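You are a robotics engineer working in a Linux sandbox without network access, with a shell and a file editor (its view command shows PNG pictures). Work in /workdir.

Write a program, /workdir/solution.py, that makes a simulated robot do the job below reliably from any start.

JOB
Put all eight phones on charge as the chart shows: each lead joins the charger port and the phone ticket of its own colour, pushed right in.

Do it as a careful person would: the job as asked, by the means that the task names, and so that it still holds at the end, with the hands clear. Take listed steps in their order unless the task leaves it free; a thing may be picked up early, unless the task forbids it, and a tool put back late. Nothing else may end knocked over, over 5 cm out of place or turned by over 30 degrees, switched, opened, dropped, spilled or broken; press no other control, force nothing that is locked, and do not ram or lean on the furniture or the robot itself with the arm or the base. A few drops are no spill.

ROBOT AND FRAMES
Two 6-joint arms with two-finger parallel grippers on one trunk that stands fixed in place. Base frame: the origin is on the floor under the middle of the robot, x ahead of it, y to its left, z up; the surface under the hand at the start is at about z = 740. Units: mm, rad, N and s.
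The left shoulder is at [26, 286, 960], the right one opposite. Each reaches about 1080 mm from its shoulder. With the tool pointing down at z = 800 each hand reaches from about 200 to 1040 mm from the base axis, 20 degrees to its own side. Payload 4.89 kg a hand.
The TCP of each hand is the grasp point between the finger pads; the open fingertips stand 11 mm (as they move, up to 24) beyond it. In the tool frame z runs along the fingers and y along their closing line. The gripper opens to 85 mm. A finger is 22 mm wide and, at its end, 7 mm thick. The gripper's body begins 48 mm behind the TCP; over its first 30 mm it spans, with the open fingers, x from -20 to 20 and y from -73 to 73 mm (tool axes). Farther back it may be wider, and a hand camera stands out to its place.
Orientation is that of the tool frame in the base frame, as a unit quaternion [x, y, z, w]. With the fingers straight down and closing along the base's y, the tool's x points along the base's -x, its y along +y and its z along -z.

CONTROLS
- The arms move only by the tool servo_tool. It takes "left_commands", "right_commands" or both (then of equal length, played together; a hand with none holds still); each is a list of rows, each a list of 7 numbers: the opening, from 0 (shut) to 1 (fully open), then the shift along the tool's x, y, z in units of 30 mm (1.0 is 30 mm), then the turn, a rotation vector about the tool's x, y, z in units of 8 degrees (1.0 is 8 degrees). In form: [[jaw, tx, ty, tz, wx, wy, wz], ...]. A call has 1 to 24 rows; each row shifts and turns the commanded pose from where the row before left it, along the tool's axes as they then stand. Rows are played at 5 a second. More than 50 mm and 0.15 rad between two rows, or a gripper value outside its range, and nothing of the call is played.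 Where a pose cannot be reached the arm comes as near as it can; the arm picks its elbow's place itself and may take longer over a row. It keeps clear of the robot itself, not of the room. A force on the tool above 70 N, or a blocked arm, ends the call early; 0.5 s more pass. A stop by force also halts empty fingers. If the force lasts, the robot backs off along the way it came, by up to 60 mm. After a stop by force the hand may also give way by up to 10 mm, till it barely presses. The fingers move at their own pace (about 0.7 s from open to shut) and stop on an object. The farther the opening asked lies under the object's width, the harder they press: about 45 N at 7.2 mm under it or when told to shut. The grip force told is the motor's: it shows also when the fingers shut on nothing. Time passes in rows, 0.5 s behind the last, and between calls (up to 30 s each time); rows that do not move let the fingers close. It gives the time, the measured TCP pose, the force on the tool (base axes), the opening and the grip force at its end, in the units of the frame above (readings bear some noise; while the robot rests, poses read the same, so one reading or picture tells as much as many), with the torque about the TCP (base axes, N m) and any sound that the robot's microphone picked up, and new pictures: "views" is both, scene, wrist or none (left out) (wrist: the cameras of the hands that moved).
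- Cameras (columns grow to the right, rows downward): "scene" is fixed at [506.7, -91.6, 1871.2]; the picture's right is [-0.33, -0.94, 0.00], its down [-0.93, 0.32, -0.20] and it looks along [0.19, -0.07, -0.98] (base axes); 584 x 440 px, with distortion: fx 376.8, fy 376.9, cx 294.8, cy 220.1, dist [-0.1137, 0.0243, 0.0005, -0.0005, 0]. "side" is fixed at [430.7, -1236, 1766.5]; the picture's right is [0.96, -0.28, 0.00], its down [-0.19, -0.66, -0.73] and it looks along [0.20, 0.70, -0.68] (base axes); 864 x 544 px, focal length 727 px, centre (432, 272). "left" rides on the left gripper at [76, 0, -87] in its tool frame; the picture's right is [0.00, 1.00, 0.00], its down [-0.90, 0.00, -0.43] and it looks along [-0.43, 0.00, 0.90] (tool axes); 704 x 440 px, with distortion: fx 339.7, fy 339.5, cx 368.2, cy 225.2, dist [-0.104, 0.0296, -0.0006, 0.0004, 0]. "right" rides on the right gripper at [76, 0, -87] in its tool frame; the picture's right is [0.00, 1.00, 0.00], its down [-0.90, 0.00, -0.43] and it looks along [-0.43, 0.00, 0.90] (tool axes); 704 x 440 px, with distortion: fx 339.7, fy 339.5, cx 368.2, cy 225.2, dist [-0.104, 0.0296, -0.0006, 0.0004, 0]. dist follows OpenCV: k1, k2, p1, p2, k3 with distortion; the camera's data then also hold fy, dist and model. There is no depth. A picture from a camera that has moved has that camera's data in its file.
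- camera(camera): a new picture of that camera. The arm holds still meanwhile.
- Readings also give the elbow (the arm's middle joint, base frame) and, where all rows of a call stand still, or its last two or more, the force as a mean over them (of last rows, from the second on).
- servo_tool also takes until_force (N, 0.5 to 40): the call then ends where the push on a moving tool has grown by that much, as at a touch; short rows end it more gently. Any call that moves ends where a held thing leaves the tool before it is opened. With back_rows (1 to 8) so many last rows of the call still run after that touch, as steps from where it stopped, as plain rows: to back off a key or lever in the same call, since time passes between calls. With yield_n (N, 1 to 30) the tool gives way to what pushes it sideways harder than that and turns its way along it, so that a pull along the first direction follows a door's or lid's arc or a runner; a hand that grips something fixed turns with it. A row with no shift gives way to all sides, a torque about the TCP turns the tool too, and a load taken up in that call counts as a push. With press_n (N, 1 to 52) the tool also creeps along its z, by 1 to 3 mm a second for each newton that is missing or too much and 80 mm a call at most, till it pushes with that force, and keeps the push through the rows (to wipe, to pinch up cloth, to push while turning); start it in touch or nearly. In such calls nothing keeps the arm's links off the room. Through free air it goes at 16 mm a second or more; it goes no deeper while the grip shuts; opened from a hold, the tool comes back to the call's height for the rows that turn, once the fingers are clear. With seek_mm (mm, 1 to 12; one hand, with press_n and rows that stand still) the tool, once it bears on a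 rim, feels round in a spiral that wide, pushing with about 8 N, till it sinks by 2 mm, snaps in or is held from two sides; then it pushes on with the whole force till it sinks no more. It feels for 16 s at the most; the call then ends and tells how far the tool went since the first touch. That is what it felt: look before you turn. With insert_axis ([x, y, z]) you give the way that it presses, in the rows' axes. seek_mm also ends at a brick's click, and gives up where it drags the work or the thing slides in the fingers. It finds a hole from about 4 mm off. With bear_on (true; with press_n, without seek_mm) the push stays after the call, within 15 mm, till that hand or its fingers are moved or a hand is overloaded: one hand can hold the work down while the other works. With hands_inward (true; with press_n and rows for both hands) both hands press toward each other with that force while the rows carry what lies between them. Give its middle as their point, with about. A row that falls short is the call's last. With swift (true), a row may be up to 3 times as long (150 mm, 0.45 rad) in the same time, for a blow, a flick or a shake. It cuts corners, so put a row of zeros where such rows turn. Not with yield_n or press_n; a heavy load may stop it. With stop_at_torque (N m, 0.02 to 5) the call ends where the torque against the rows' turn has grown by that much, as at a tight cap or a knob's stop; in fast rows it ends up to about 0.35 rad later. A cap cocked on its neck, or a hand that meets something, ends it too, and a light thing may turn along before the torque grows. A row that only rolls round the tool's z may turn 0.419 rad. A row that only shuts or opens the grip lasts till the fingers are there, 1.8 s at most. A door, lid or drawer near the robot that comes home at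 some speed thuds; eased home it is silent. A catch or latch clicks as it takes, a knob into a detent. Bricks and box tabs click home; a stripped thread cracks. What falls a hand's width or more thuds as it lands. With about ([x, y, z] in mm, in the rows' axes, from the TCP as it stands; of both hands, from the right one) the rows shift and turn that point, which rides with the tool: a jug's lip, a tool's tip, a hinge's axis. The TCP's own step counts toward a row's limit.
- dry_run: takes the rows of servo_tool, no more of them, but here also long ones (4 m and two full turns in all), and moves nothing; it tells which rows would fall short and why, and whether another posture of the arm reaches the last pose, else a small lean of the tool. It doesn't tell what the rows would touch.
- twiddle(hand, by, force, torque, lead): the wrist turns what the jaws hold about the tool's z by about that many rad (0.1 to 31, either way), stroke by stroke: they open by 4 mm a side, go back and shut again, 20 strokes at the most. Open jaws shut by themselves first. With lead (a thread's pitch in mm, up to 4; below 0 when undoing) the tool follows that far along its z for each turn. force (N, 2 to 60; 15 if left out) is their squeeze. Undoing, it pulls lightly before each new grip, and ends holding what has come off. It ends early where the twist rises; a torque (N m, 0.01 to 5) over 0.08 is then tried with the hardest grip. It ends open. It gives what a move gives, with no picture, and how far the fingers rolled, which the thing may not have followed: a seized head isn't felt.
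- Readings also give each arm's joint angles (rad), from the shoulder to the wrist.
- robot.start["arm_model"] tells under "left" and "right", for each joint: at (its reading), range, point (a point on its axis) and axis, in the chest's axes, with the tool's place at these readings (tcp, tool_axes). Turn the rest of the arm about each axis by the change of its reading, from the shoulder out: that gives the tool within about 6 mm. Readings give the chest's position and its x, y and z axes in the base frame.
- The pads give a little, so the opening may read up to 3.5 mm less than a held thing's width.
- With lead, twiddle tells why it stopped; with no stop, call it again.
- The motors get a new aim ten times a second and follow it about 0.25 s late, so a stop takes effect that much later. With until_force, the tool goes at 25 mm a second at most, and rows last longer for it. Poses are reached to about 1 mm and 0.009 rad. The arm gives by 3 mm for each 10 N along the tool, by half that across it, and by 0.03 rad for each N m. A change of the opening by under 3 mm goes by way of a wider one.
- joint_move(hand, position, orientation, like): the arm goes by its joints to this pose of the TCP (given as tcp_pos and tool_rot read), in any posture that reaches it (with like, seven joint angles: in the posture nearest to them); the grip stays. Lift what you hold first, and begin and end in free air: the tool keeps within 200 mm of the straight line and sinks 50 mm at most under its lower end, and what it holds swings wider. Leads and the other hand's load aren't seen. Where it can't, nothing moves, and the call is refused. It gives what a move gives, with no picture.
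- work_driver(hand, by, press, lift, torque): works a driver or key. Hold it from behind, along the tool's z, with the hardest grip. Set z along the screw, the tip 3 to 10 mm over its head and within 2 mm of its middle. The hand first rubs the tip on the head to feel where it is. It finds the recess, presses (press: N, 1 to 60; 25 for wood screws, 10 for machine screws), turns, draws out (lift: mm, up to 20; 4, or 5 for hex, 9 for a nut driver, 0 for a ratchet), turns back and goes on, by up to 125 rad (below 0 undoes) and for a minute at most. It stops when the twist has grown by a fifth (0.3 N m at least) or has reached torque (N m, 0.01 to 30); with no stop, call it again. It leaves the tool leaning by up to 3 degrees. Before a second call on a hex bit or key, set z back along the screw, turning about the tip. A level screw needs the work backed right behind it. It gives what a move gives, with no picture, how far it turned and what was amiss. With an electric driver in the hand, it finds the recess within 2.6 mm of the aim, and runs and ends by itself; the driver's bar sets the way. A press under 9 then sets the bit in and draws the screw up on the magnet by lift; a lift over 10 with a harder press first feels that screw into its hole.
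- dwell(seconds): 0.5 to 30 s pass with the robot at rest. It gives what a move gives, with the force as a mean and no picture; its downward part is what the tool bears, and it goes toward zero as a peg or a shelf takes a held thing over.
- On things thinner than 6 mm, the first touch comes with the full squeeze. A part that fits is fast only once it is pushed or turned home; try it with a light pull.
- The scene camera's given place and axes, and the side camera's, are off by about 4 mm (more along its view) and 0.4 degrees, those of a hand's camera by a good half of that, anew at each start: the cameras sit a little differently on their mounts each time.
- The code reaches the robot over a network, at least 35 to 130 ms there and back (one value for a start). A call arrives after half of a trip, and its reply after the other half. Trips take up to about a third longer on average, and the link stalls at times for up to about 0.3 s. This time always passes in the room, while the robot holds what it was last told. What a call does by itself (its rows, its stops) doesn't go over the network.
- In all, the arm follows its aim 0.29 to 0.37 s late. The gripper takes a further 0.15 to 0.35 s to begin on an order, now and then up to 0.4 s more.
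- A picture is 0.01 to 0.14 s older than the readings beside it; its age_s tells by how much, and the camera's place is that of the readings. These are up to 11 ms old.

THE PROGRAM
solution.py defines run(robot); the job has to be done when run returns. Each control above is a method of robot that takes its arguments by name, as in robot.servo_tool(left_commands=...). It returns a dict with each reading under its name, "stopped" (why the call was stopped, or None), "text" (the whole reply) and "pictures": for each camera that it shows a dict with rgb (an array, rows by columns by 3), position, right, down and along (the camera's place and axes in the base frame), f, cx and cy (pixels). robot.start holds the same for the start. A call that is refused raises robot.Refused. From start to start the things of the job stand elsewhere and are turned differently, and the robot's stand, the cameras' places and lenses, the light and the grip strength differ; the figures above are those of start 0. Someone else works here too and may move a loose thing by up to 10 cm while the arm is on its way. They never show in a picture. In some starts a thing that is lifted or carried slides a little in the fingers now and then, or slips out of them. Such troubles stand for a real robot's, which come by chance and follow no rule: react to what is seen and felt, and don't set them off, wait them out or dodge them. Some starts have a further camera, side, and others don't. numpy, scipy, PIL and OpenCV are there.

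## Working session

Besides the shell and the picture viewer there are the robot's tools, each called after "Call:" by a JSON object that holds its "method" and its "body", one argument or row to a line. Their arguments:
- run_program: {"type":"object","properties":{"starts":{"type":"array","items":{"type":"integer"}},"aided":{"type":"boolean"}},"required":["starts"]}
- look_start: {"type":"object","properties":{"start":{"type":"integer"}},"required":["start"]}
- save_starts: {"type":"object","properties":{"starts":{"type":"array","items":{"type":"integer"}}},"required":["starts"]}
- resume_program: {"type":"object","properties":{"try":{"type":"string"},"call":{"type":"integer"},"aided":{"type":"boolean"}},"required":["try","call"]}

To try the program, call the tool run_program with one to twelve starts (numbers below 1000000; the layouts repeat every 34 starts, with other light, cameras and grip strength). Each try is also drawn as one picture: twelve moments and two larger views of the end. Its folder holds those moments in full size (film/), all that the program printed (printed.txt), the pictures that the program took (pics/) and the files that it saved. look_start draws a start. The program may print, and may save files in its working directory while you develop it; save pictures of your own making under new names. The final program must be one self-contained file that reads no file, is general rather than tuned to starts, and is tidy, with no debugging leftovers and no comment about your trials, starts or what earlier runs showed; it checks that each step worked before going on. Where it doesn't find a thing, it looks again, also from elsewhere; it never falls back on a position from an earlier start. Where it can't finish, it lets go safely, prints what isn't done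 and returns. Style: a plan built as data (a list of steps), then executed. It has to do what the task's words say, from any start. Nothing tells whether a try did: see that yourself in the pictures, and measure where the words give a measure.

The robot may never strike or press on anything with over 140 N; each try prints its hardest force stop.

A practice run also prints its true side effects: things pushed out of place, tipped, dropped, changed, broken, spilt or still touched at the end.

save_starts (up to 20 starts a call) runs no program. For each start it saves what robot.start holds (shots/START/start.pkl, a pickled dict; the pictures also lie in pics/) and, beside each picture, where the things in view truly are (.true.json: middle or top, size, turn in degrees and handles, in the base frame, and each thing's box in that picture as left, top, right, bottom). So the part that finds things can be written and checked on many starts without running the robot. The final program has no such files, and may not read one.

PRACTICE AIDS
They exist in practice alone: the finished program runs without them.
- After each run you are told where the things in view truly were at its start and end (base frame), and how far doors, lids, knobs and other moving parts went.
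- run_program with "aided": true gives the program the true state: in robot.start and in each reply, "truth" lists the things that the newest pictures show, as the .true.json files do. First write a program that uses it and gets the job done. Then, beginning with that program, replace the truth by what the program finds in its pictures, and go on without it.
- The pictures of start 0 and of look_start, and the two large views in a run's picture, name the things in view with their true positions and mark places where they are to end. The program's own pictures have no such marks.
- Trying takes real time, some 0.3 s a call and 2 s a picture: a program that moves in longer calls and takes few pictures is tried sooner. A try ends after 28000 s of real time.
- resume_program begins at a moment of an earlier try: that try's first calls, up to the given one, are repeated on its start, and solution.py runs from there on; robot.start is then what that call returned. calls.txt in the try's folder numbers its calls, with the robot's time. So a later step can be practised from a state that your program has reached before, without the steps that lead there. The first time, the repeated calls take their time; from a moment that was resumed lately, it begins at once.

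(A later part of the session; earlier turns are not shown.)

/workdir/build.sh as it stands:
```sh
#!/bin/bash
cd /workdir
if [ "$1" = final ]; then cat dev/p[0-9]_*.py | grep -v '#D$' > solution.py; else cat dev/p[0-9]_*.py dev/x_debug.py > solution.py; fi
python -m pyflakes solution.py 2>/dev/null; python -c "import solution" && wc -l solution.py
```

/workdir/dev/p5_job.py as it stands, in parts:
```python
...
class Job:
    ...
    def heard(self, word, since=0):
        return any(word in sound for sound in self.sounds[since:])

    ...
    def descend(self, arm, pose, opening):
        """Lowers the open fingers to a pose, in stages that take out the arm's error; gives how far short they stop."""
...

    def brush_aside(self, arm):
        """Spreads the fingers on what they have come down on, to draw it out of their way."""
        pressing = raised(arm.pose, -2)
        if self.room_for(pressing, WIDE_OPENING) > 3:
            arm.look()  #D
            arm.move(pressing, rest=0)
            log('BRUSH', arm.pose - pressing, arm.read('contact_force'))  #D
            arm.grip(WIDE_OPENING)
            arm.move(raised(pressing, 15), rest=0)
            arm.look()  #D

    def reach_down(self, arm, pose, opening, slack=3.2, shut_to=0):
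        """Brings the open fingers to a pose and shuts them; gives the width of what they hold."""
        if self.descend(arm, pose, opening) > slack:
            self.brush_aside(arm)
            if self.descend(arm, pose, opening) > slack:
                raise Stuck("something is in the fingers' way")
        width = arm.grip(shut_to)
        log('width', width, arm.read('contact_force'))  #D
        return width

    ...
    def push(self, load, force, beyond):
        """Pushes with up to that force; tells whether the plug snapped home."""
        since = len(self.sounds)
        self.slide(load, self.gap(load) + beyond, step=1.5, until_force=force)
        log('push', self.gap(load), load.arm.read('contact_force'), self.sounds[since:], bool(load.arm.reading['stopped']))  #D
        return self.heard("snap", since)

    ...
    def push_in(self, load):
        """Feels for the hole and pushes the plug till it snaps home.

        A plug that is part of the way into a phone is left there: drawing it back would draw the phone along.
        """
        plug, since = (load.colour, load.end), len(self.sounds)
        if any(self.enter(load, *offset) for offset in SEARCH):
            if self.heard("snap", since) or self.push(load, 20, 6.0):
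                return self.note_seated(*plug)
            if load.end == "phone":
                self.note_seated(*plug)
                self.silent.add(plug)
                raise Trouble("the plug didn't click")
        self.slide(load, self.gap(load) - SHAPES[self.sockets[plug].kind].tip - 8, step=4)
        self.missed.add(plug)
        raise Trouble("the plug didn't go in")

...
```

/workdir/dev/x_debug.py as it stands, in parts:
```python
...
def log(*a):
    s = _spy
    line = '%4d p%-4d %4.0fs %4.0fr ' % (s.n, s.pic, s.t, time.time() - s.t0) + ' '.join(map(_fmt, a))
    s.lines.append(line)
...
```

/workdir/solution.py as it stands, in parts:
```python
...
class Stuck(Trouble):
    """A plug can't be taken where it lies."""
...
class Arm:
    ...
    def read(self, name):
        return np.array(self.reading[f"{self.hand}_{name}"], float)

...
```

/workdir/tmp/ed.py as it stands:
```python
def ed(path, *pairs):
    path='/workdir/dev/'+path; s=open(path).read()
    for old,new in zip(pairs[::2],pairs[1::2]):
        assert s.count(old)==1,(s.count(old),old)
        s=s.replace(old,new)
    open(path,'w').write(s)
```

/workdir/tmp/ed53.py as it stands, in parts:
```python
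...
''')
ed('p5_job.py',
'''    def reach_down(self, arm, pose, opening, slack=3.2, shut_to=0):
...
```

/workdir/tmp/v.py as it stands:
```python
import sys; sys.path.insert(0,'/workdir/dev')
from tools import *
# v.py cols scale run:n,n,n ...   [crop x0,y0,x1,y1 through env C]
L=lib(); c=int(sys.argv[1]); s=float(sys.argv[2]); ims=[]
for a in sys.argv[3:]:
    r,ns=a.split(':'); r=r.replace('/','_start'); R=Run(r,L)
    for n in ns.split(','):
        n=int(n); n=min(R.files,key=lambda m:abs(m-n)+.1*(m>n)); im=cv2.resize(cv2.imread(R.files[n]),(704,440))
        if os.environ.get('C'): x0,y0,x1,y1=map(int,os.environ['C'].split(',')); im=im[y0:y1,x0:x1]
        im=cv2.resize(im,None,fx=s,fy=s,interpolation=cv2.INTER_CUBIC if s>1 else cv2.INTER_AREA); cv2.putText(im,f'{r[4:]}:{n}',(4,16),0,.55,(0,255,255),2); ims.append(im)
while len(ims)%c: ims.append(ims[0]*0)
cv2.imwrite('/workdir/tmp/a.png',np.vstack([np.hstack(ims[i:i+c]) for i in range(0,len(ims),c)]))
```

View /workdir/tmp/a.png

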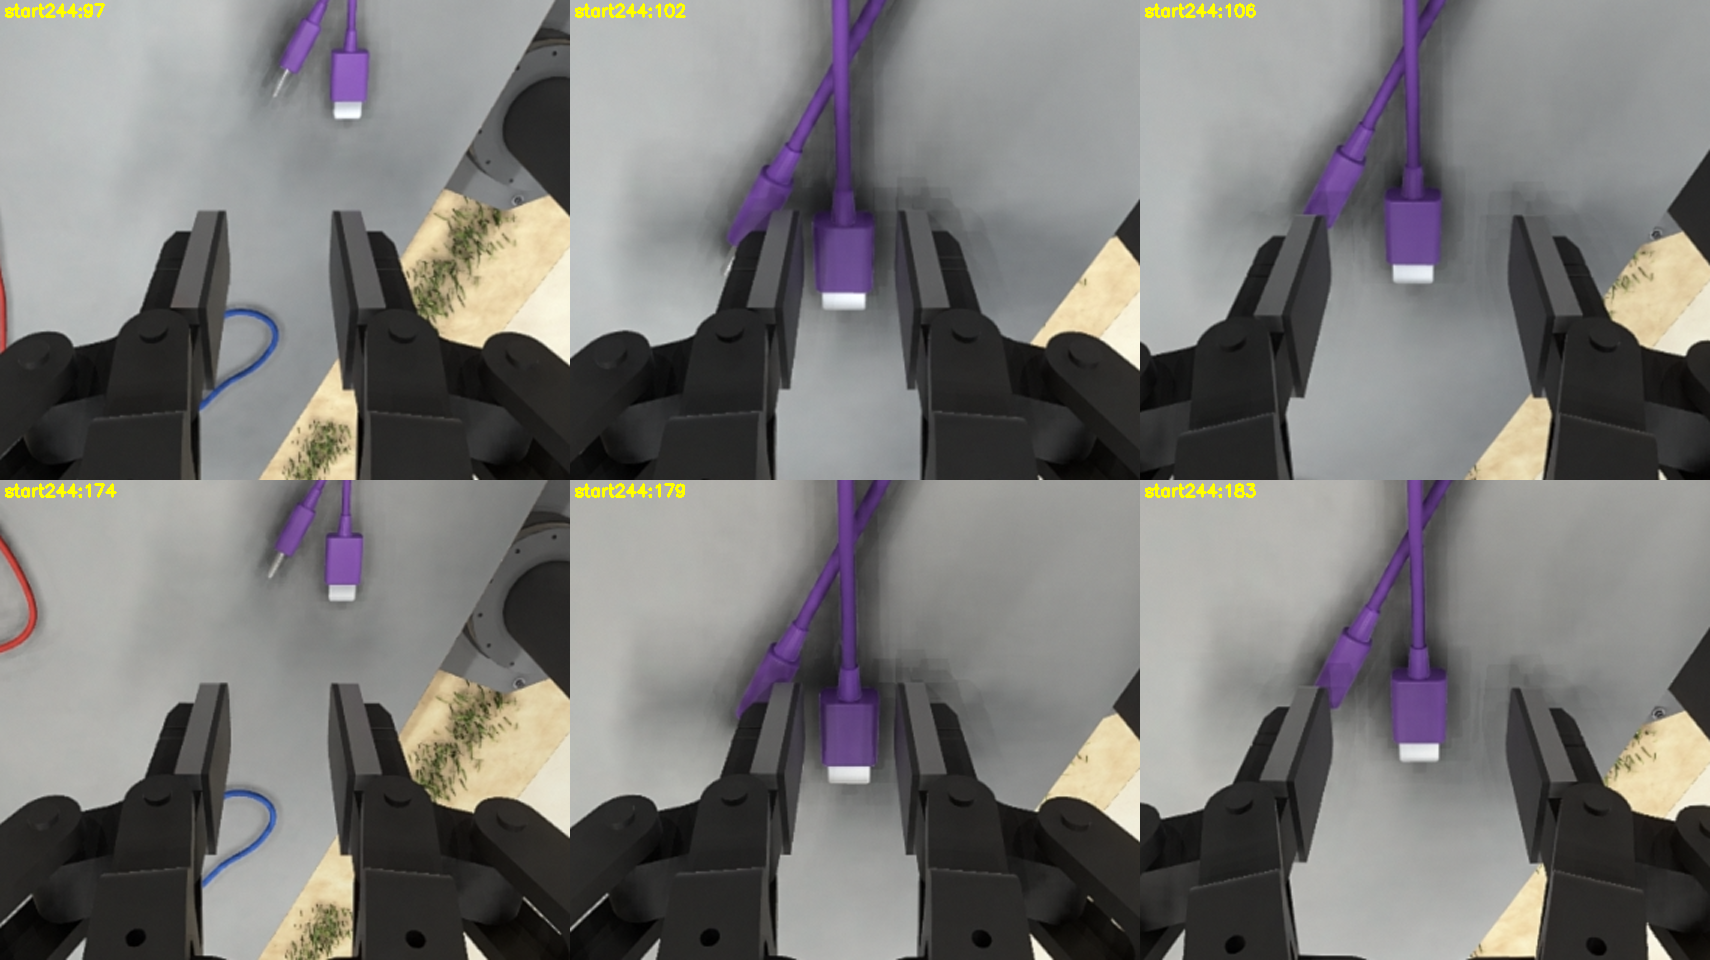

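```bash
cd /workdir && cp -r dev old/dev_v9 && cat > tmp/ed_v10.py <<'E'
from ed import ed
import re
s=open('/workdir/dev/p5_job.py').read()
i=s.index('    def brush_aside(self, arm):'); j=s.index('    def reach_down(')
open('/workdir/dev/p5_job.py','w').write(s[:i]+s[j:])
ed('p5_job.py','''            self.brush_aside(arm)
            if self.descend(arm, pose, opening) > slack:
                raise Stuck("something is in the fingers' way")
''','''            raise Stuck("something is in the fingers' way")
''',
'''if self.heard("snap", since) or self.push(load, 20, 6.0):''','''if self.push(load, 20, 6.0) or self.heard("snap", since):''')
E
cd tmp && python ed_v10.py && cd .. && ./build.sh && grep -n "LIMIT =" solution.py; grep -h "147" runs/030_start264/calls.txt | cut -c1-400 | head -3; cat dev/x_debug.py | head -40
```

```text
1870 solution.py
1834:_spy = None; LIMIT = 99999
147 250.4 s servo_tool


import time, pickle, traceback
_spy = None; LIMIT = 99999
class Spy:
    def __init__(s, robot):
        global _spy
        _spy = s
        s._r = robot; s.start = robot.start; s.Refused = robot.Refused; s.log = []; s.n = 0; s.t0 = time.time(); s.t = 0; s.lines = []; s.pic = 0
    def __getattr__(s, name):
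        def call(**k):
            if s.n >= LIMIT: raise KeyError("limit")
            r = getattr(s._r, name)(**k); s.n += 1
            e = {a: b for a, b in r.items() if a not in ('text', 'pictures')}
            e['call'] = name; e['real'] = time.time() - s.t0; e['args'] = k; e['n'] = s.n
            s.t = r.get('time', s.t)
            if name == 'camera': s.pic = s.n
            s.log.append(e)
            if r.get('heard') and r['heard'] != 'snap': log('HEARD', r['heard'])
            return r
        return call
def _fmt(a):
    if isinstance(a, (float, np.floating)): return '%.2f' % a
    if isinstance(a, np.ndarray): return '[' + ' '.join('%.1f' % v for v in a.ravel()) + ']'
    if isinstance(a, dict): return ' '.join(k + ':' + ','.join('%.3f' % x for x in v) for k, v in a.items())
    return str(a)
def log(*a):
    s = _spy
    line = '%4d p%-4d %4.0fs %4.0fr ' % (s.n, s.pic, s.t, time.time() - s.t0) + ' '.join(map(_fmt, a))
    s.lines.append(line)
_run = run
def run(robot):
    try:
        _run(robot)
    except Exception:
        log(traceback.format_exc()); print(traceback.format_exc()[-600:])
    finally:
        open('log.txt', 'w').write('\n'.join(_spy.lines) + '\n')
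        pickle.dump(_spy.log, open('log.pkl', 'wb'))
        print('troubles', sum('TROUBLE' in l for l in _spy.lines), 'real %.0f cpu %.0f' % (time.time() - _spy.t0, time.process_time()))
```

```bash
cd /workdir && python - <<'E'
import re,glob,numpy as np
# pushes at phones: gap and force at the end
rows=[]
for f in sorted(glob.glob('runs/02[6-9]*/log.txt')):
    step=''
    for l in open(f):
        if '==' in l: step=l.split('==')[1].split()
        if ' push ' in l:
            m=re.search(r'push (\S+) \[(\S+) (\S+) (\S+)\] (.*) (True|False)',l)
            rows.append((step[0],step[-1],float(m[1]),float(m[2]),'snap' in m[5],m[6],f[5:18],step[1]))
for a in ('plug_in','press_home','land_again'):
  for e in ('charger','phone'):
    r=[x for x in rows if x[0]==a and x[1]==e]
    if r: print(a,e,len(r),'gap',np.percentile([x[2] for x in r],[0,10,50,90,100]).round(1),'F',np.percentile([x[3] for x in r],[0,10,50,90,100]).round(1),'snap',sum(x[4] for x in r),'stopped',sum(x[5]=='True' for x in r))
print([x for x in rows if x[0]=='press_home' or not x[4]])
print([x for x in rows if x[1]=='phone' and x[2]>0.5])
E
```

```text
plug_in charger 220 gap [-2.1 -1.3 -0.5  0.3  5. ] F [-28.8 -26.3 -21.5  -1.8   0.4] snap 218 stopped 37
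plug_in phone 212 gap [-3.2 -1.9 -0.8 -0.   3.2] F [-27.2 -23.7 -18.8  -2.5  -0.4] snap 211 stopped 41
press_home charger 3 gap [-4.1 -3.7 -2.  -1.4 -1.3] F [-27.5 -22.9  -4.3  -2.1  -1.5] snap 0 stopped 2
press_home phone 4 gap [-3.8 -3.8 -2.9 -2.  -2. ] F [-26.7 -26.7 -25.6 -23.2 -22.6] snap 1 stopped 0
[('press_home', 'charger', -4.14, -27.5, False, 'False', '026_start165/', 'orange'), ('plug_in', 'charger', 4.98, -4.7, False, 'True', '026_start180/', 'green'), ('press_home', 'phone', -1.99, -24.6, False, 'False', '026_start180/', 'orange'), ('press_home', 'phone', -1.99, -26.7, False, 'False', '026_start182/', 'pink'), ('press_home', 'charger', -1.95, -1.5, False, 'True', '026_start183/', 'orange'), ('plug_in', 'charger', 3.24, -1.1, False, 'True', '026_start186/', 'yellow'), ('plug_in', 'phone', 3.23, -2.6, False, 'True', '027_start215/', 'green'), ('press_home', 'phone', -3.73, -26.6, True, 'False', '027_start215/', 'green'), ('press_home', 'phone', -3.77, -22.6, False, 'False', '029_start246/', 'white'), ('press_home', 'charger', -1.27, -4.3, False, 'True', '029_start256/', 'orange')]
[('plug_in', 'phone', 0.71, -1.1, True, 'True', '026_start180/', 'red'), ('plug_in', 'phone', 3.23, -2.6, False, 'True', '027_start215/', 'green'), ('plug_in', 'phone', 0.64, -0.7, True, 'True', '029_start244/', 'white'), ('plug_in', 'phone', 0.9, -2.0, True, 'True', '029_start246/', 'green')]
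```

Call:
{"method": "run_program", "body": {
  "starts": [278,291,293,294,296,297,298,299,302,303,304,305]
}}

```text
start 278: the program ran to its end; ended at 1088 s after 620 calls; force stops 0; side effects: none; picture: runs/031_start278/film.png
truly, at the start (base frame, mm): orange lead middle [638.0, -104.0, 742.0]; orange usb plug middle [626.0, -4.0, 744.0], turned -4.0 degrees; orange phone plug middle [662.0, -6.0, 743.0], turned -4.0 degrees; red lead middle [659.0, 110.0, 742.0]; red usb plug middle [622.0, 205.0, 744.0], turned 11.0 degrees; red phone plug middle [657.0, 214.0, 744.0], turned 11.0 degrees; yellow lead middle [766.0, -314.0, 772.0]; yellow usb plug middle [723.0, -394.0, 744.0], turned 167.0 degrees; yellow phone plug middle [759.0, -402.0, 744.0], turned 167.0 degrees; blue lead middle [519.0, 137.0, 742.0]; blue usb plug middle [536.0, 236.0, 744.0], turned -20.0 degrees; blue phone plug middle [570.0, 224.0, 743.0], turned -20.0 degrees; green lead middle [608.0, -366.0, 742.0]; green usb plug middle [642.0, -462.0, 744.0], turned -150.0 degrees; green phone plug middle [674.0, -446.0, 744.0], turned -150.0 degrees; pink lead middle [552.0, -181.0, 743.0]
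truly, at the end (base frame, mm): orange lead middle [688.0, 79.0, 779.0]; orange usb plug middle [718.0, -17.0, 770.0], turned -90.0 degrees; orange phone plug middle [799.0, 138.0, 810.0], turned -90.0 degrees; red lead middle [699.0, 10.0, 768.0]; red usb plug middle [719.0, 28.0, 770.0], turned -90.0 degrees; red phone plug middle [801.0, 64.0, 813.0], turned -90.0 degrees; yellow lead middle [677.0, -3.0, 776.0]; yellow usb plug middle [719.0, -62.0, 770.0], turned -90.0 degrees; yellow phone plug middle [799.0, -11.0, 810.0], turned -90.0 degrees; blue lead middle [693.0, -87.0, 780.0]; blue usb plug middle [718.0, -153.0, 770.0], turned -90.0 degrees; blue phone plug middle [799.0, -99.0, 810.0], turned -90.0 degrees; green lead middle [700.0, -174.0, 767.0]; green usb plug middle [719.0, -107.0, 770.0], turned -90.0 degrees; green phone plug middle [801.0, -174.0, 813.0], turned -90.0 degrees; pink lead middle [687.0, -216.0, 768.0]
set_aside purple charger: something is in the fingers' way
set_aside purple charger: something is in the fingers' way
set_aside green charger: the right hand was stopped in row 8 (right hand): the held thing left the tool; the commanded pose is now the measured one
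All eight phones are on charge.
troubles 3 real 1674 cpu 108

start 291: the program ran to its end; ended at 972 s after 565 calls; force stops 0; side effects: none; picture: runs/031_start291/film.png
truly, at the start (base frame, mm): orange lead middle [776.0, -194.0, 742.0]; orange usb plug middle [722.0, -108.0, 744.0], turned 22.0 degrees; orange phone plug middle [756.0, -95.0, 743.0], turned 22.0 degrees; red lead middle [925.0, 108.0, 742.0]; red usb plug middle [852.0, 179.0, 744.0], turned 35.0 degrees; red phone plug middle [881.0, 202.0, 744.0], turned 35.0 degrees; yellow lead middle [699.0, -200.0, 743.0]; yellow usb plug middle [709.0, -300.0, 745.0], turned -162.0 degrees; yellow phone plug middle [744.0, -290.0, 743.0], turned -167.0 degrees; blue lead middle [583.0, 47.0, 742.0]; blue usb plug middle [596.0, 148.0, 744.0], turned -18.0 degrees; blue phone plug middle [630.0, 137.0, 743.0], turned -18.0 degrees; green lead middle [753.0, -564.0, 742.0]; green usb plug middle [768.0, -665.0, 744.0], turned -161.0 degrees; green phone plug middle [803.0, -655.0, 744.0], turned -161.0 degrees; pink lead middle [597.0, -164.0, 742.0]
truly, at the end (base frame, mm): orange lead middle [788.0, 29.0, 779.0]; orange usb plug middle [818.0, -68.0, 771.0], turned -91.0 degrees; orange phone plug middle [899.0, 88.0, 810.0], turned -90.0 degrees; red lead middle [794.0, -39.0, 769.0]; red usb plug middle [819.0, -23.0, 770.0], turned -90.0 degrees; red phone plug middle [901.0, 14.0, 814.0], turned -90.0 degrees; yellow lead middle [778.0, -56.0, 771.0]; yellow usb plug middle [818.0, -112.0, 771.0], turned -90.0 degrees; yellow phone plug middle [899.0, -61.0, 811.0], turned -90.0 degrees; blue lead middle [795.0, -139.0, 769.0]; blue usb plug middle [818.0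, -203.0, 770.0], turned -90.0 degrees; blue phone plug middle [899.0, -149.0, 810.0], turned -90.0 degrees; green lead middle [791.0, -226.0, 779.0]; green usb plug middle [818.0, -158.0, 771.0], turned -89.0 degrees; green phone plug middle [901.0, -224.0, 813.0], turned -90.0 degrees; pink lead middle [773.0, -290.0, 771.0]
All eight phones are on charge.
troubles 0 real 1570 cpu 103

start 293: the program ran to its end; ended at 846 s after 520 calls; force stops 0; side effects: none; picture: runs/031_start293/film.png
truly, at the start (base frame, mm): orange lead middle [658.0, -91.0, 743.0]; orange usb plug middle [695.0, 4.0, 745.0], turned -30.0 degrees; orange phone plug middle [728.0, -19.0, 743.0], turned -30.0 degrees; red lead middle [736.0, 219.0, 742.0]; red usb plug middle [744.0, 321.0, 744.0], turned -15.0 degrees; red phone plug middle [780.0, 314.0, 744.0], turned -15.0 degrees; yellow lead middle [807.0, -276.0, 742.0]; yellow usb plug middle [788.0, -369.0, 744.0], turned 165.0 degrees; yellow phone plug middle [823.0, -378.0, 743.0], turned 165.0 degrees; blue lead middle [590.0, 124.0, 742.0]; blue usb plug middle [618.0, 221.0, 744.0], turned -27.0 degrees; blue phone plug middle [650.0, 204.0, 743.0], turned -27.0 degrees; green lead middle [754.0, -345.0, 743.0]; green usb plug middle [769.0, -420.0, 744.0], turned 164.0 degrees; green phone plug middle [802.0, -433.0, 744.0], turned 164.0 degrees; pink lead middle [653.0, -102.0, 744.0]
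truly, at the end (base frame, mm): orange lead middle [787.0, 78.0, 781.0]; orange usb plug middle [818.0, -18.0, 770.0], turned -90.0 degrees; orange phone plug middle [899.0, 139.0, 810.0], turned -90.0 degrees; red lead middle [802.0, 7.0, 768.0]; red usb plug middle [818.0, 28.0, 770.0], turned -90.0 degrees; red phone plug middle [901.0, 64.0, 813.0], turned -90.0 degrees; yellow lead middle [776.0, -17.0, 770.0]; yellow usb plug middle [819.0, -63.0, 770.0], turned -90.0 degrees; yellow phone plug middle [899.0, -11.0, 810.0], turned -90.0 degrees; blue lead middle [789.0, -89.0, 782.0]; blue usb plug middle [819.0, -153.0, 770.0], turned -90.0 degrees; blue phone plug middle [899.0, -99.0, 811.0], turned -90.0 degrees; green lead middle [803.0, -183.0, 771.0]; green usb plug middle [819.0, -107.0, 770.0], turned -90.0 degrees; green phone plug middle [901.0, -174.0, 814.0], turned -90.0 degrees; pink lead middle [786.0, -219.0, 769.0]
All eight phones are on charge.
troubles 0 real 1428 cpu 77

start 294: the program ran to its end; ended at 846 s after 487 calls; force stops 0; side effects: none; picture: runs/031_start294/film.png
truly, at the start (base frame, mm): orange lead middle [739.0, -20.0, 742.0]; orange usb plug middle [754.0, 80.0, 744.0], turned -19.0 degrees; orange phone plug middle [788.0, 68.0, 743.0], turned -19.0 degrees; red lead middle [721.0, 148.0, 742.0]; red usb plug middle [759.0, 242.0, 744.0], turned -32.0 degrees; red phone plug middle [791.0, 225.0, 744.0], turned -32.0 degrees; yellow lead middle [685.0, -179.0, 743.0]; yellow usb plug middle [701.0, -278.0, 744.0], turned -162.0 degrees; yellow phone plug middle [734.0, -267.0, 743.0], turned -160.0 degrees; blue lead middle [582.0, 7.0, 742.0]; blue usb plug middle [573.0, 108.0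, 744.0], turned -5.0 degrees; blue phone plug middle [609.0, 104.0, 743.0], turned -5.0 degrees; green lead middle [664.0, -555.0, 742.0]; green usb plug middle [674.0, -659.0, 744.0], turned -155.0 degrees; green phone plug middle [708.0, -646.0, 744.0], turned -155.0 degrees; pink lead middle [542.0, -237.0, 742.0]
truly, at the end (base frame, mm): orange lead middle [737.0, 29.0, 781.0]; orange usb plug middle [768.0, -68.0, 771.0], turned -90.0 degrees; orange phone plug middle [849.0, 89.0, 810.0], turned -90.0 degrees; red lead middle [746.0, -39.0, 770.0]; red usb plug middle [769.0, -23.0, 770.0], turned -90.0 degrees; red phone plug middle [851.0, 14.0, 813.0], turned -90.0 degrees; yellow lead middle [731.0, -51.0, 767.0]; yellow usb plug middle [768.0, -113.0, 770.0], turned -90.0 degrees; yellow phone plug middle [849.0, -61.0, 810.0], turned -90.0 degrees; blue lead middle [741.0, -137.0, 780.0]; blue usb plug middle [768.0, -202.0, 770.0], turned -90.0 degrees; blue phone plug middle [849.0, -149.0, 810.0], turned -90.0 degrees; green lead middle [748.0, -226.0, 774.0]; green usb plug middle [768.0, -157.0, 770.0], turned -90.0 degrees; green phone plug middle [851.0, -224.0, 814.0], turned -90.0 degrees; pink lead middle [742.0, -251.0, 779.0]
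All eight phones are on charge.
troubles 0 real 1408 cpu 71

start 296: the program ran to its end; ended at 951 s after 553 calls; force stops 0; side effects: none; picture: runs/031_start296/film.png
truly, at the start (base frame, mm): orange lead middle [727.0, -47.0, 742.0]; orange usb plug middle [717.0, 53.0, 744.0], turned -5.0 degrees; orange phone plug middle [753.0, 50.0, 743.0], turned -5.0 degrees; red lead middle [718.0, 105.0, 742.0]; red usb plug middle [768.0, 191.0, 744.0], turned -34.0 degrees; red phone plug middle [800.0, 173.0, 744.0], turned -34.0 degrees; yellow lead middle [764.0, -368.0, 742.0]; yellow usb plug middle [767.0, -458.0, 744.0], turned 172.0 degrees; yellow phone plug middle [803.0, -463.0, 743.0], turned 172.0 degrees; blue lead middle [647.0, 189.0, 742.0]; blue usb plug middle [584.0, 268.0, 744.0], turned 28.0 degrees; blue phone plug middle [616.0, 285.0, 743.0], turned 28.0 degrees; green lead middle [711.0, -462.0, 742.0]; green usb plug middle [757.0, -553.0, 744.0], turned -143.0 degrees; green phone plug middle [787.0, -533.0, 744.0], turned -143.0 degrees; pink lead middle [614.0, -289.0, 742.0]
truly, at the end (base frame, mm): orange lead middle [739.0, 29.0, 778.0]; orange usb plug middle [768.0, -68.0, 771.0], turned -91.0 degrees; orange phone plug middle [849.0, 88.0, 810.0], turned -90.0 degrees; red lead middle [744.0, 38.0, 782.0]; red usb plug middle [768.0, -23.0, 770.0], turned -90.0 degrees; red phone plug middle [851.0, 14.0, 814.0], turned -90.0 degrees; yellow lead middle [724.0, -74.0, 771.0]; yellow usb plug middle [768.0, -112.0, 771.0], turned -90.0 degrees; yellow phone plug middle [849.0, -61.0, 810.0], turned -90.0 degrees; blue lead middle [743.0, -138.0, 773.0]; blue usb plug middle [768.0, -203.0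, 770.0], turned -90.0 degrees; blue phone plug middle [849.0, -149.0, 810.0], turned -90.0 degrees; green lead middle [744.0, -227.0, 773.0]; green usb plug middle [768.0, -158.0, 770.0], turned -90.0 degrees; green phone plug middle [851.0, -224.0, 814.0], turned -90.0 degrees; pink lead middle [747.0, -260.0, 766.0]
plug_in yellow charger: the plug slid in the fingers
plug_in yellow charger: the plug slid in the fingers
All eight phones are on charge.
troubles 2 real 1516 cpu 84

start 297: the program ran to its end; ended at 862 s after 498 calls; force stops 0; side effects: none; picture: runs/031_start297/film.png
truly, at the start (base frame, mm): orange lead middle [645.0, -114.0, 743.0]; orange usb plug middle [613.0, -19.0, 744.0], turned 8.0 degrees; orange phone plug middle [652.0, -13.0, 744.0], turned 7.0 degrees; red lead middle [714.0, 28.0, 744.0]; red usb plug middle [730.0, 127.0, 744.0], turned -19.0 degrees; red phone plug middle [765.0, 121.0, 744.0], turned -22.0 degrees; yellow lead middle [762.0, -414.0, 742.0]; yellow usb plug middle [776.0, -506.0, 744.0], turned -177.0 degrees; yellow phone plug middle [812.0, -504.0, 743.0], turned -177.0 degrees; blue lead middle [641.0, 2.0, 743.0]; blue usb plug middle [572.0, 76.0, 744.0], turned 33.0 degrees; blue phone plug middle [601.0, 94.0, 743.0], turned 30.0 degrees; green lead middle [809.0, -480.0, 745.0]; green usb plug middle [733.0, -547.0, 744.0], turned 149.0 degrees; green phone plug middle [763.0, -568.0, 744.0], turned 149.0 degrees; pink lead middle [599.0, -324.0, 743.0]
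truly, at the end (base frame, mm): orange lead middle [738.0, -21.0, 780.0]; orange usb plug middle [768.0, -117.0, 771.0], turned -91.0 degrees; orange phone plug middle [849.0, 39.0, 810.0], turned -90.0 degrees; red lead middle [747.0, -91.0, 768.0]; red usb plug middle [769.0, -72.0, 770.0], turned -90.0 degrees; red phone plug middle [851.0, -36.0, 813.0], turned -90.0 degrees; yellow lead middle [725.0, -119.0, 770.0]; yellow usb plug middle [769.0, -162.0, 770.0], turned -90.0 degrees; yellow phone plug middle [849.0, -111.0, 810.0], turned -90.0 degrees; blue lead middle [742.0, -187.0, 778.0]; blue usb plug middle [768.0, -253.0, 770.0], turned -90.0 degrees; blue phone plug middle [849.0, -199.0, 810.0], turned -90.0 degrees; green lead middle [741.0, -204.0, 783.0]; green usb plug middle [768.0, -208.0, 770.0], turned -90.0 degrees; green phone plug middle [851.0, -274.0, 813.0], turned -90.0 degrees; pink lead middle [747.0, -317.0, 768.0]
All eight phones are on charge.
troubles 0 real 1418 cpu 79

start 298: the program ran to its end; ended at 731 s after 456 calls; force stops 0; side effects: none; picture: runs/031_start298/film.png
truly, at the start (base frame, mm): orange lead middle [737.0, -100.0, 742.0]; orange usb plug middle [723.0, 0.0, 744.0], turned -2.0 degrees; orange phone plug middle [759.0, -2.0, 743.0], turned -2.0 degrees; red lead middle [742.0, 75.0, 742.0]; red usb plug middle [767.0, 168.0, 744.0], turned -15.0 degrees; red phone plug middle [802.0, 162.0, 744.0], turned -15.0 degrees; yellow lead middle [729.0, -257.0, 743.0]; yellow usb plug middle [771.0, -351.0, 744.0], turned -148.0 degrees; yellow phone plug middle [798.0, -328.0, 743.0], turned -146.0 degrees; blue lead middle [635.0, 171.0, 742.0]; blue usb plug middle [647.0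, 272.0, 744.0], turned -17.0 degrees; blue phone plug middle [681.0, 261.0, 743.0], turned -17.0 degrees; green lead middle [698.0, -515.0, 744.0]; green usb plug middle [745.0, -605.0, 744.0], turned -142.0 degrees; green phone plug middle [775.0, -585.0, 744.0], turned -142.0 degrees; pink lead middle [663.0, -215.0, 743.0]
truly, at the end (base frame, mm): orange lead middle [786.0, 79.0, 783.0]; orange usb plug middle [818.0, -18.0, 771.0], turned -91.0 degrees; orange phone plug middle [899.0, 138.0, 811.0], turned -90.0 degrees; red lead middle [794.0, 85.0, 778.0]; red usb plug middle [819.0, 27.0, 770.0], turned -90.0 degrees; red phone plug middle [901.0, 64.0, 814.0], turned -90.0 degrees; yellow lead middle [779.0, -4.0, 769.0]; yellow usb plug middle [819.0, -63.0, 770.0], turned -90.0 degrees; yellow phone plug middle [899.0, -11.0, 810.0], turned -90.0 degrees; blue lead middle [791.0, -87.0, 780.0]; blue usb plug middle [819.0, -152.0, 770.0], turned -90.0 degrees; blue phone plug middle [899.0, -99.0, 810.0], turned -90.0 degrees; green lead middle [793.0, -176.0, 774.0]; green usb plug middle [819.0, -108.0, 770.0], turned -90.0 degrees; green phone plug middle [901.0, -174.0, 814.0], turned -90.0 degrees; pink lead middle [797.0, -290.0, 771.0]
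All eight phones are on charge.
troubles 0 real 1259 cpu 54

start 299: the program ran to its end; ended at 880 s after 528 calls; force stops 0; side effects: none; picture: runs/031_start299/film.png
truly, at the start (base frame, mm): orange lead middle [770.0, -90.0, 742.0]; orange usb plug middle [720.0, -2.0, 744.0], turned 20.0 degrees; orange phone plug middle [754.0, 10.0, 743.0], turned 20.0 degrees; red lead middle [783.0, 284.0, 742.0]; red usb plug middle [799.0, 384.0, 744.0], turned -19.0 degrees; red phone plug middle [834.0, 374.0, 744.0], turned -19.0 degrees; yellow lead middle [705.0, -76.0, 742.0]; yellow usb plug middle [718.0, -160.0, 744.0], turned -177.0 degrees; yellow phone plug middle [754.0, -158.0, 743.0], turned -177.0 degrees; blue lead middle [639.0, 227.0, 742.0]; blue usb plug middle [580.0, 310.0, 744.0], turned 25.0 degrees; blue phone plug middle [613.0, 325.0, 743.0], turned 25.0 degrees; green lead middle [818.0, -277.0, 742.0]; green usb plug middle [849.0, -362.0, 744.0], turned -169.0 degrees; green phone plug middle [885.0, -358.0, 744.0], turned -169.0 degrees; pink lead middle [641.0, -68.0, 742.0]
truly, at the end (base frame, mm): orange lead middle [788.0, 129.0, 780.0]; orange usb plug middle [818.0, 32.0, 771.0], turned -90.0 degrees; orange phone plug middle [899.0, 188.0, 810.0], turned -90.0 degrees; red lead middle [793.0, 62.0, 769.0]; red usb plug middle [819.0, 77.0, 770.0], turned -90.0 degrees; red phone plug middle [901.0, 114.0, 814.0], turned -90.0 degrees; yellow lead middle [779.0, 12.0, 770.0]; yellow usb plug middle [819.0, -13.0, 770.0], turned -90.0 degrees; yellow phone plug middle [899.0, 39.0, 810.0], turned -90.0 degrees; blue lead middle [794.0, -39.0, 769.0]; blue usb plug middle [819.0, -103.0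, 770.0], turned -90.0 degrees; blue phone plug middle [899.0, -49.0, 810.0], turned -90.0 degrees; green lead middle [793.0, -127.0, 769.0]; green usb plug middle [818.0, -57.0, 770.0], turned -90.0 degrees; green phone plug middle [901.0, -124.0, 813.0], turned -90.0 degrees; pink lead middle [801.0, -232.0, 770.0]
set_aside orange charger: the right hand was stopped in row 9 (right hand): the held thing left the tool; the commanded pose is now the measured one
All eight phones are on charge.
troubles 1 real 1403 cpu 81

start 302: the program ran to its end; ended at 914 s after 550 calls; force stops 0; side effects: none; picture: runs/031_start302/film.png
truly, at the start (base frame, mm): orange lead middle [657.0, -176.0, 744.0]; orange usb plug middle [714.0, -92.0, 744.0], turned -49.0 degrees; orange phone plug middle [754.0, -135.0, 744.0], turned -60.0 degrees; red lead middle [740.0, 151.0, 742.0]; red usb plug middle [680.0, 233.0, 744.0], turned 25.0 degrees; red phone plug middle [712.0, 251.0, 744.0], turned 25.0 degrees; yellow lead middle [698.0, -182.0, 743.0]; yellow usb plug middle [683.0, -278.0, 744.0], turned -173.0 degrees; yellow phone plug middle [718.0, -283.0, 743.0], turned 180.0 degrees; blue lead middle [609.0, 116.0, 742.0]; blue usb plug middle [558.0, 204.0, 744.0], turned 20.0 degrees; blue phone plug middle [592.0, 216.0, 743.0], turned 20.0 degrees; green lead middle [809.0, -479.0, 742.0]; green usb plug middle [786.0, -578.0, 744.0], turned 177.0 degrees; green phone plug middle [822.0, -582.0, 744.0], turned 177.0 degrees; pink lead middle [677.0, -315.0, 742.0]
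truly, at the end (base frame, mm): orange lead middle [738.0, 29.0, 780.0]; orange usb plug middle [768.0, -68.0, 770.0], turned -90.0 degrees; orange phone plug middle [849.0, 89.0, 810.0], turned -90.0 degrees; red lead middle [744.0, -38.0, 768.0]; red usb plug middle [769.0, -22.0, 770.0], turned -90.0 degrees; red phone plug middle [851.0, 14.0, 813.0], turned -90.0 degrees; yellow lead middle [729.0, -53.0, 770.0]; yellow usb plug middle [769.0, -112.0, 770.0], turned -90.0 degrees; yellow phone plug middle [849.0, -61.0, 810.0], turned -90.0 degrees; blue lead middle [745.0, -139.0, 769.0]; blue usb plug middle [768.0, -202.0, 770.0], turned -90.0 degrees; blue phone plug middle [849.0, -149.0, 810.0], turned -90.0 degrees; green lead middle [740.0, -226.0, 781.0]; green usb plug middle [768.0, -157.0, 770.0], turned -90.0 degrees; green phone plug middle [851.0, -224.0, 814.0], turned -90.0 degrees; pink lead middle [756.0, -342.0, 771.0]
plug_in white phone: the right hand was stopped in row 4 (right hand): the held thing left the tool; the commanded pose is now the measured one
All eight phones are on charge.
troubles 1 real 1556 cpu 83

start 303: the program ran to its end; ended at 894 s after 519 calls; force stops 0; side effects: none; picture: runs/031_start303/film.png
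truly, at the start (base frame, mm): orange lead middle [794.0, -57.0, 780.0]; orange usb plug middle [774.0, 24.0, 744.0], turned 0.0 degrees; orange phone plug middle [808.0, 24.0, 743.0], turned 1.0 degrees; red lead middle [758.0, 78.0, 742.0]; red usb plug middle [780.0, 177.0, 744.0], turned -22.0 degrees; red phone plug middle [814.0, 165.0, 744.0], turned -22.0 degrees; yellow lead middle [664.0, -214.0, 742.0]; yellow usb plug middle [671.0, -315.0, 744.0], turned -165.0 degrees; yellow phone plug middle [706.0, -306.0, 743.0], turned -165.0 degrees; blue lead middle [630.0, 100.0, 742.0]; blue usb plug middle [573.0, 184.0, 744.0], turned 24.0 degrees; blue phone plug middle [606.0, 198.0, 743.0], turned 24.0 degrees; green lead middle [746.0, -492.0, 742.0]; green usb plug middle [688.0, -575.0, 744.0], turned 155.0 degrees; green phone plug middle [719.0, -593.0, 744.0], turned 155.0 degrees; pink lead middle [723.0, -362.0, 742.0]
truly, at the end (base frame, mm): orange lead middle [758.0, -54.0, 790.0]; orange usb plug middle [768.0, -117.0, 770.0], turned -90.0 degrees; orange phone plug middle [849.0, 39.0, 811.0], turned 90.0 degrees; red lead middle [745.0, -93.0, 783.0]; red usb plug middle [768.0, -73.0, 770.0], turned -90.0 degrees; red phone plug middle [851.0, -36.0, 813.0], turned -90.0 degrees; yellow lead middle [731.0, -103.0, 767.0]; yellow usb plug middle [768.0, -162.0, 770.0], turned -90.0 degrees; yellow phone plug middle [849.0, -111.0, 810.0], turned -90.0 degrees; blue lead middle [739.0, -188.0, 777.0]; blue usb plug middle [768.0, -253.0, 770.0], turned -90.0 degrees; blue phone plug middle [848.0, -199.0, 810.0], turned -91.0 degrees; green lead middle [754.0, -274.0, 772.0]; green usb plug middle [768.0, -208.0, 770.0], turned -90.0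 degrees; green phone plug middle [851.0, -274.0, 814.0], turned -90.0 degrees; pink lead middle [736.0, -315.0, 767.0]
plug_in orange phone: the other hand missed the plug
All eight phones are on charge.
troubles 1 real 1509 cpu 69

start 304: the program ran to its end; ended at 824 s after 484 calls; force stops 0; side effects: none; picture: runs/031_start304/film.png
truly, at the start (base frame, mm): orange lead middle [851.0, -117.0, 742.0]; orange usb plug middle [849.0, -17.0, 744.0], turned -5.0 degrees; orange phone plug middle [884.0, -21.0, 743.0], turned -5.0 degrees; red lead middle [833.0, 23.0, 742.0]; red usb plug middle [860.0, 120.0, 744.0], turned -23.0 degrees; red phone plug middle [894.0, 109.0, 744.0], turned -23.0 degrees; yellow lead middle [697.0, -328.0, 746.0]; yellow usb plug middle [661.0, -424.0, 744.0], turned 176.0 degrees; yellow phone plug middle [697.0, -426.0, 743.0], turned 175.0 degrees; blue lead middle [773.0, 61.0, 742.0]; blue usb plug middle [767.0, 163.0, 744.0], turned -7.0 degrees; blue phone plug middle [803.0, 158.0, 743.0], turned -7.0 degrees; green lead middle [854.0, -649.0, 742.0]; green usb plug middle [829.0, -747.0, 744.0], turned 176.0 degrees; green phone plug middle [864.0, -752.0, 744.0], turned 176.0 degrees; pink lead middle [675.0, -273.0, 742.0]
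truly, at the end (base frame, mm): orange lead middle [835.0, -69.0, 782.0]; orange usb plug middle [868.0, -167.0, 771.0], turned -91.0 degrees; orange phone plug middle [949.0, -10.0, 810.0], turned -90.0 degrees; red lead middle [847.0, -61.0, 779.0]; red usb plug middle [869.0, -123.0, 770.0], turned -90.0 degrees; red phone plug middle [951.0, -86.0, 814.0], turned -90.0 degrees; yellow lead middle [832.0, -147.0, 771.0]; yellow usb plug middle [868.0, -212.0, 770.0], turned -90.0 degrees; yellow phone plug middle [949.0, -161.0, 810.0], turned -90.0 degrees; blue lead middle [843.0, -238.0, 774.0]; blue usb plug middle [869.0, -302.0, 770.0], turned -90.0 degrees; blue phone plug middle [949.0, -249.0, 810.0], turned -90.0 degrees; green lead middle [840.0, -326.0, 781.0]; green usb plug middle [869.0, -258.0, 770.0], turned -90.0 degrees; green phone plug middle [951.0, -323.0, 813.0], turned -90.0 degrees; pink lead middle [837.0, -359.0, 769.0]
All eight phones are on charge.
troubles 0 real 1377 cpu 63

start 305: the program ran to its end; ended at 799 s after 495 calls; force stops 0; side effects: none; picture: runs/031_start305/film.png
truly, at the start (base frame, mm): orange lead middle [744.0, -128.0, 742.0]; orange usb plug middle [701.0, -39.0, 744.0], turned 19.0 degrees; orange phone plug middle [735.0, -27.0, 743.0], turned 19.0 degrees; red lead middle [643.0, 120.0, 743.0]; red usb plug middle [672.0, 217.0, 744.0], turned -27.0 degrees; red phone plug middle [705.0, 203.0, 744.0], turned -26.0 degrees; yellow lead middle [666.0, -234.0, 742.0]; yellow usb plug middle [693.0, -331.0, 744.0], turned -154.0 degrees; yellow phone plug middle [725.0, -315.0, 743.0], turned -154.0 degrees; blue lead middle [618.0, 30.0, 743.0]; blue usb plug middle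 [554.0, 108.0, 744.0], turned 29.0 degrees; blue phone plug middle [580.0, 123.0, 744.0], turned 31.0 degrees; green lead middle [772.0, -532.0, 742.0]; green usb plug middle [739.0, -628.0, 744.0], turned 171.0 degrees; green phone plug middle [774.0, -636.0, 744.0], turned 171.0 degrees; pink lead middle [594.0, -329.0, 742.0]
truly, at the end (base frame, mm): orange lead middle [737.0, -21.0, 778.0]; orange usb plug middle [768.0, -118.0, 770.0], turned -90.0 degrees; orange phone plug middle [849.0, 38.0, 811.0], turned -90.0 degrees; red lead middle [747.0, -11.0, 782.0]; red usb plug middle [769.0, -73.0, 770.0], turned -90.0 degrees; red phone plug middle [851.0, -36.0, 814.0], turned -90.0 degrees; yellow lead middle [729.0, -105.0, 767.0]; yellow usb plug middle [768.0, -162.0, 770.0], turned -90.0 degrees; yellow phone plug middle [849.0, -111.0, 810.0], turned -90.0 degrees; blue lead middle [737.0, -190.0, 782.0]; blue usb plug middle [768.0, -252.0, 770.0], turned -90.0 degrees; blue phone plug middle [849.0, -199.0, 810.0], turned -90.0 degrees; green lead middle [750.0, -278.0, 771.0]; green usb plug middle [768.0, -207.0, 770.0], turned -90.0 degrees; green phone plug middle [851.0, -274.0, 813.0], turned -90.0 degrees; pink lead middle [745.0, -304.0, 769.0]
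All eight phones are on charge.
troubles 0 real 1337 cpu 64
```

```bash
cd /workdir && C=40,40,680,300 python tmp/v.py 3 1.0 031/278:9999 031/291:9999 031/293:9999 031/294:9999 031/296:9999 031/297:9999 031/298:9999 031/299:9999 031/302:9999 031/303:9999 031/304:9999 031/305:9999; python tmp/tr.py 031/296 031/303 031/302 | grep -v ' stage ' | cut -c1-260
```

```text
##### runs/031_start296
ok: p0:loca p0:meas p18:surv p31:set_-ora-cha p35:surv p61:set_-yel-cha p65:surv p92:pin-cha p112:pin-pho p133:gre-cha p155:gre-pho p178:blu-cha p201:blu-pho p222:pur-cha p247:pur-pho p271:red-cha p294:red-pho p316:ora-cha p342:ora-pho
p367 == plug_in yellow charger
p376 sight right [-234 -570 4 -91 0 -2] 0.87 -> [-236 -570 4 -91 0 0] 0.89
p376 grip right [-236 -553 24 -91 0 0] 26.00 0.00
p376 width 16.10 
p376 taken 16.10 [0 0 0] [-236 -552 24 -90 0 0]
p383 landing [-220 170] 0.00 side 1.00 aside 0.00
p386 hold [0 0 -1] [0 -9 0] 0.77
p386 place [5 -410 30] 8.25
p386 TROUBLE the plug slid in the fingers
ok: p386:surv p408:whi-cha p429:whi-pho
p451 == plug_in yellow charger
p459 sight right [4 -410 4 33 0 0] 0.85 -> [4 -410 4 32 0 0] 0.70
p459 rival [3 -406 3 38 0 0] 0.34
p459 grip right [-10 -419 24 32 0 0] 26.00 0.00
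p459 width 15.70 
p459 taken 15.70 [0 0 0] [-11 -419 24 31 0 0]
p466 landing [-156 253] 10.96 side 1.00 aside 0.00
p469 hold [0 0 0] [0 -9 0] 0.68
p469 place [25 -510 30] 11.45
p469 TROUBLE the plug slid in the fingers
ok: p469:surv p491:yel-cha p511:yel-pho p534:insp p552:park
##### runs/031_start303
ok: p0:loca p0:meas p18:surv p30:set_-ora-cha p34:surv p59:set_-pin-cha p63:surv p89:yel-cha p109:yel-pho p132:gre-cha p155:gre-pho p177:whi-cha p200:whi-pho p221:blu-cha p244:blu-pho p270:pin-cha p299:pin-pho p320:pur-cha p343:pur-pho p366:red-cha p390:red-ph
p435 == plug_in orange phone
p446 sight left [-231 24 3 -144 0 0] 0.73 -> [-233 26 6 -148 0 65] 0.87
p446 grip right [-237 21 26 173 0 -6] 30.20 0.00
p446 width 7.30 
p446 taken 7.30 [0 0 0] [-237 22 26 172 0 -5]
p458 meet [2 8 7 0 0 0] False
p458 width 
p458 place [-140 32 151] 46.28
p458 TROUBLE the other hand missed the plug
ok: p458:ora-pho p499:insp p518:park
##### runs/031_start302
ok: p0:loca p0:meas p18:surv p31:set_-gre-cha p36:surv p62:set_-yel-cha p67:surv p93:set_-ora-cha p97:surv p123:pin-cha p142:pin-pho p163:whi-cha
p187 == plug_in white phone
p197 sight right [-218 -53 3 105 0 0] 0.74 -> [-219 -53 7 105 7 29] 0.84
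p197 grip right [-207 -71 29 105 7 14] 22.00 0.00
p197 width 14.00 
p197 sunk [1 0 -2 0 0 0] [0 0 0] True
p205 unrolled [11] [3] [-211 -74 28 106 6 0]
p205 pressed [11] [3] [0 0 2] [-212 -73 24 106 7 0]
p205 taken 11.80 [0 0 0] [-212 -73 24 106 7 0]
p205 TROUBLE the right hand was stopped in row 4 (right hand): the held thing left the tool; the commanded pose is now the measure
ok: p205:surv p222:whi-pho p241:pur-cha p264:pur-pho p285:gre-cha p307:gre-pho p328:blu-cha p351:blu-pho p372:red-cha p394:red-pho p415:ora-cha p440:ora-pho p461:yel-cha p484:yel-pho p507:insp p523:pres-ora-cha p528:insp p549:park
```

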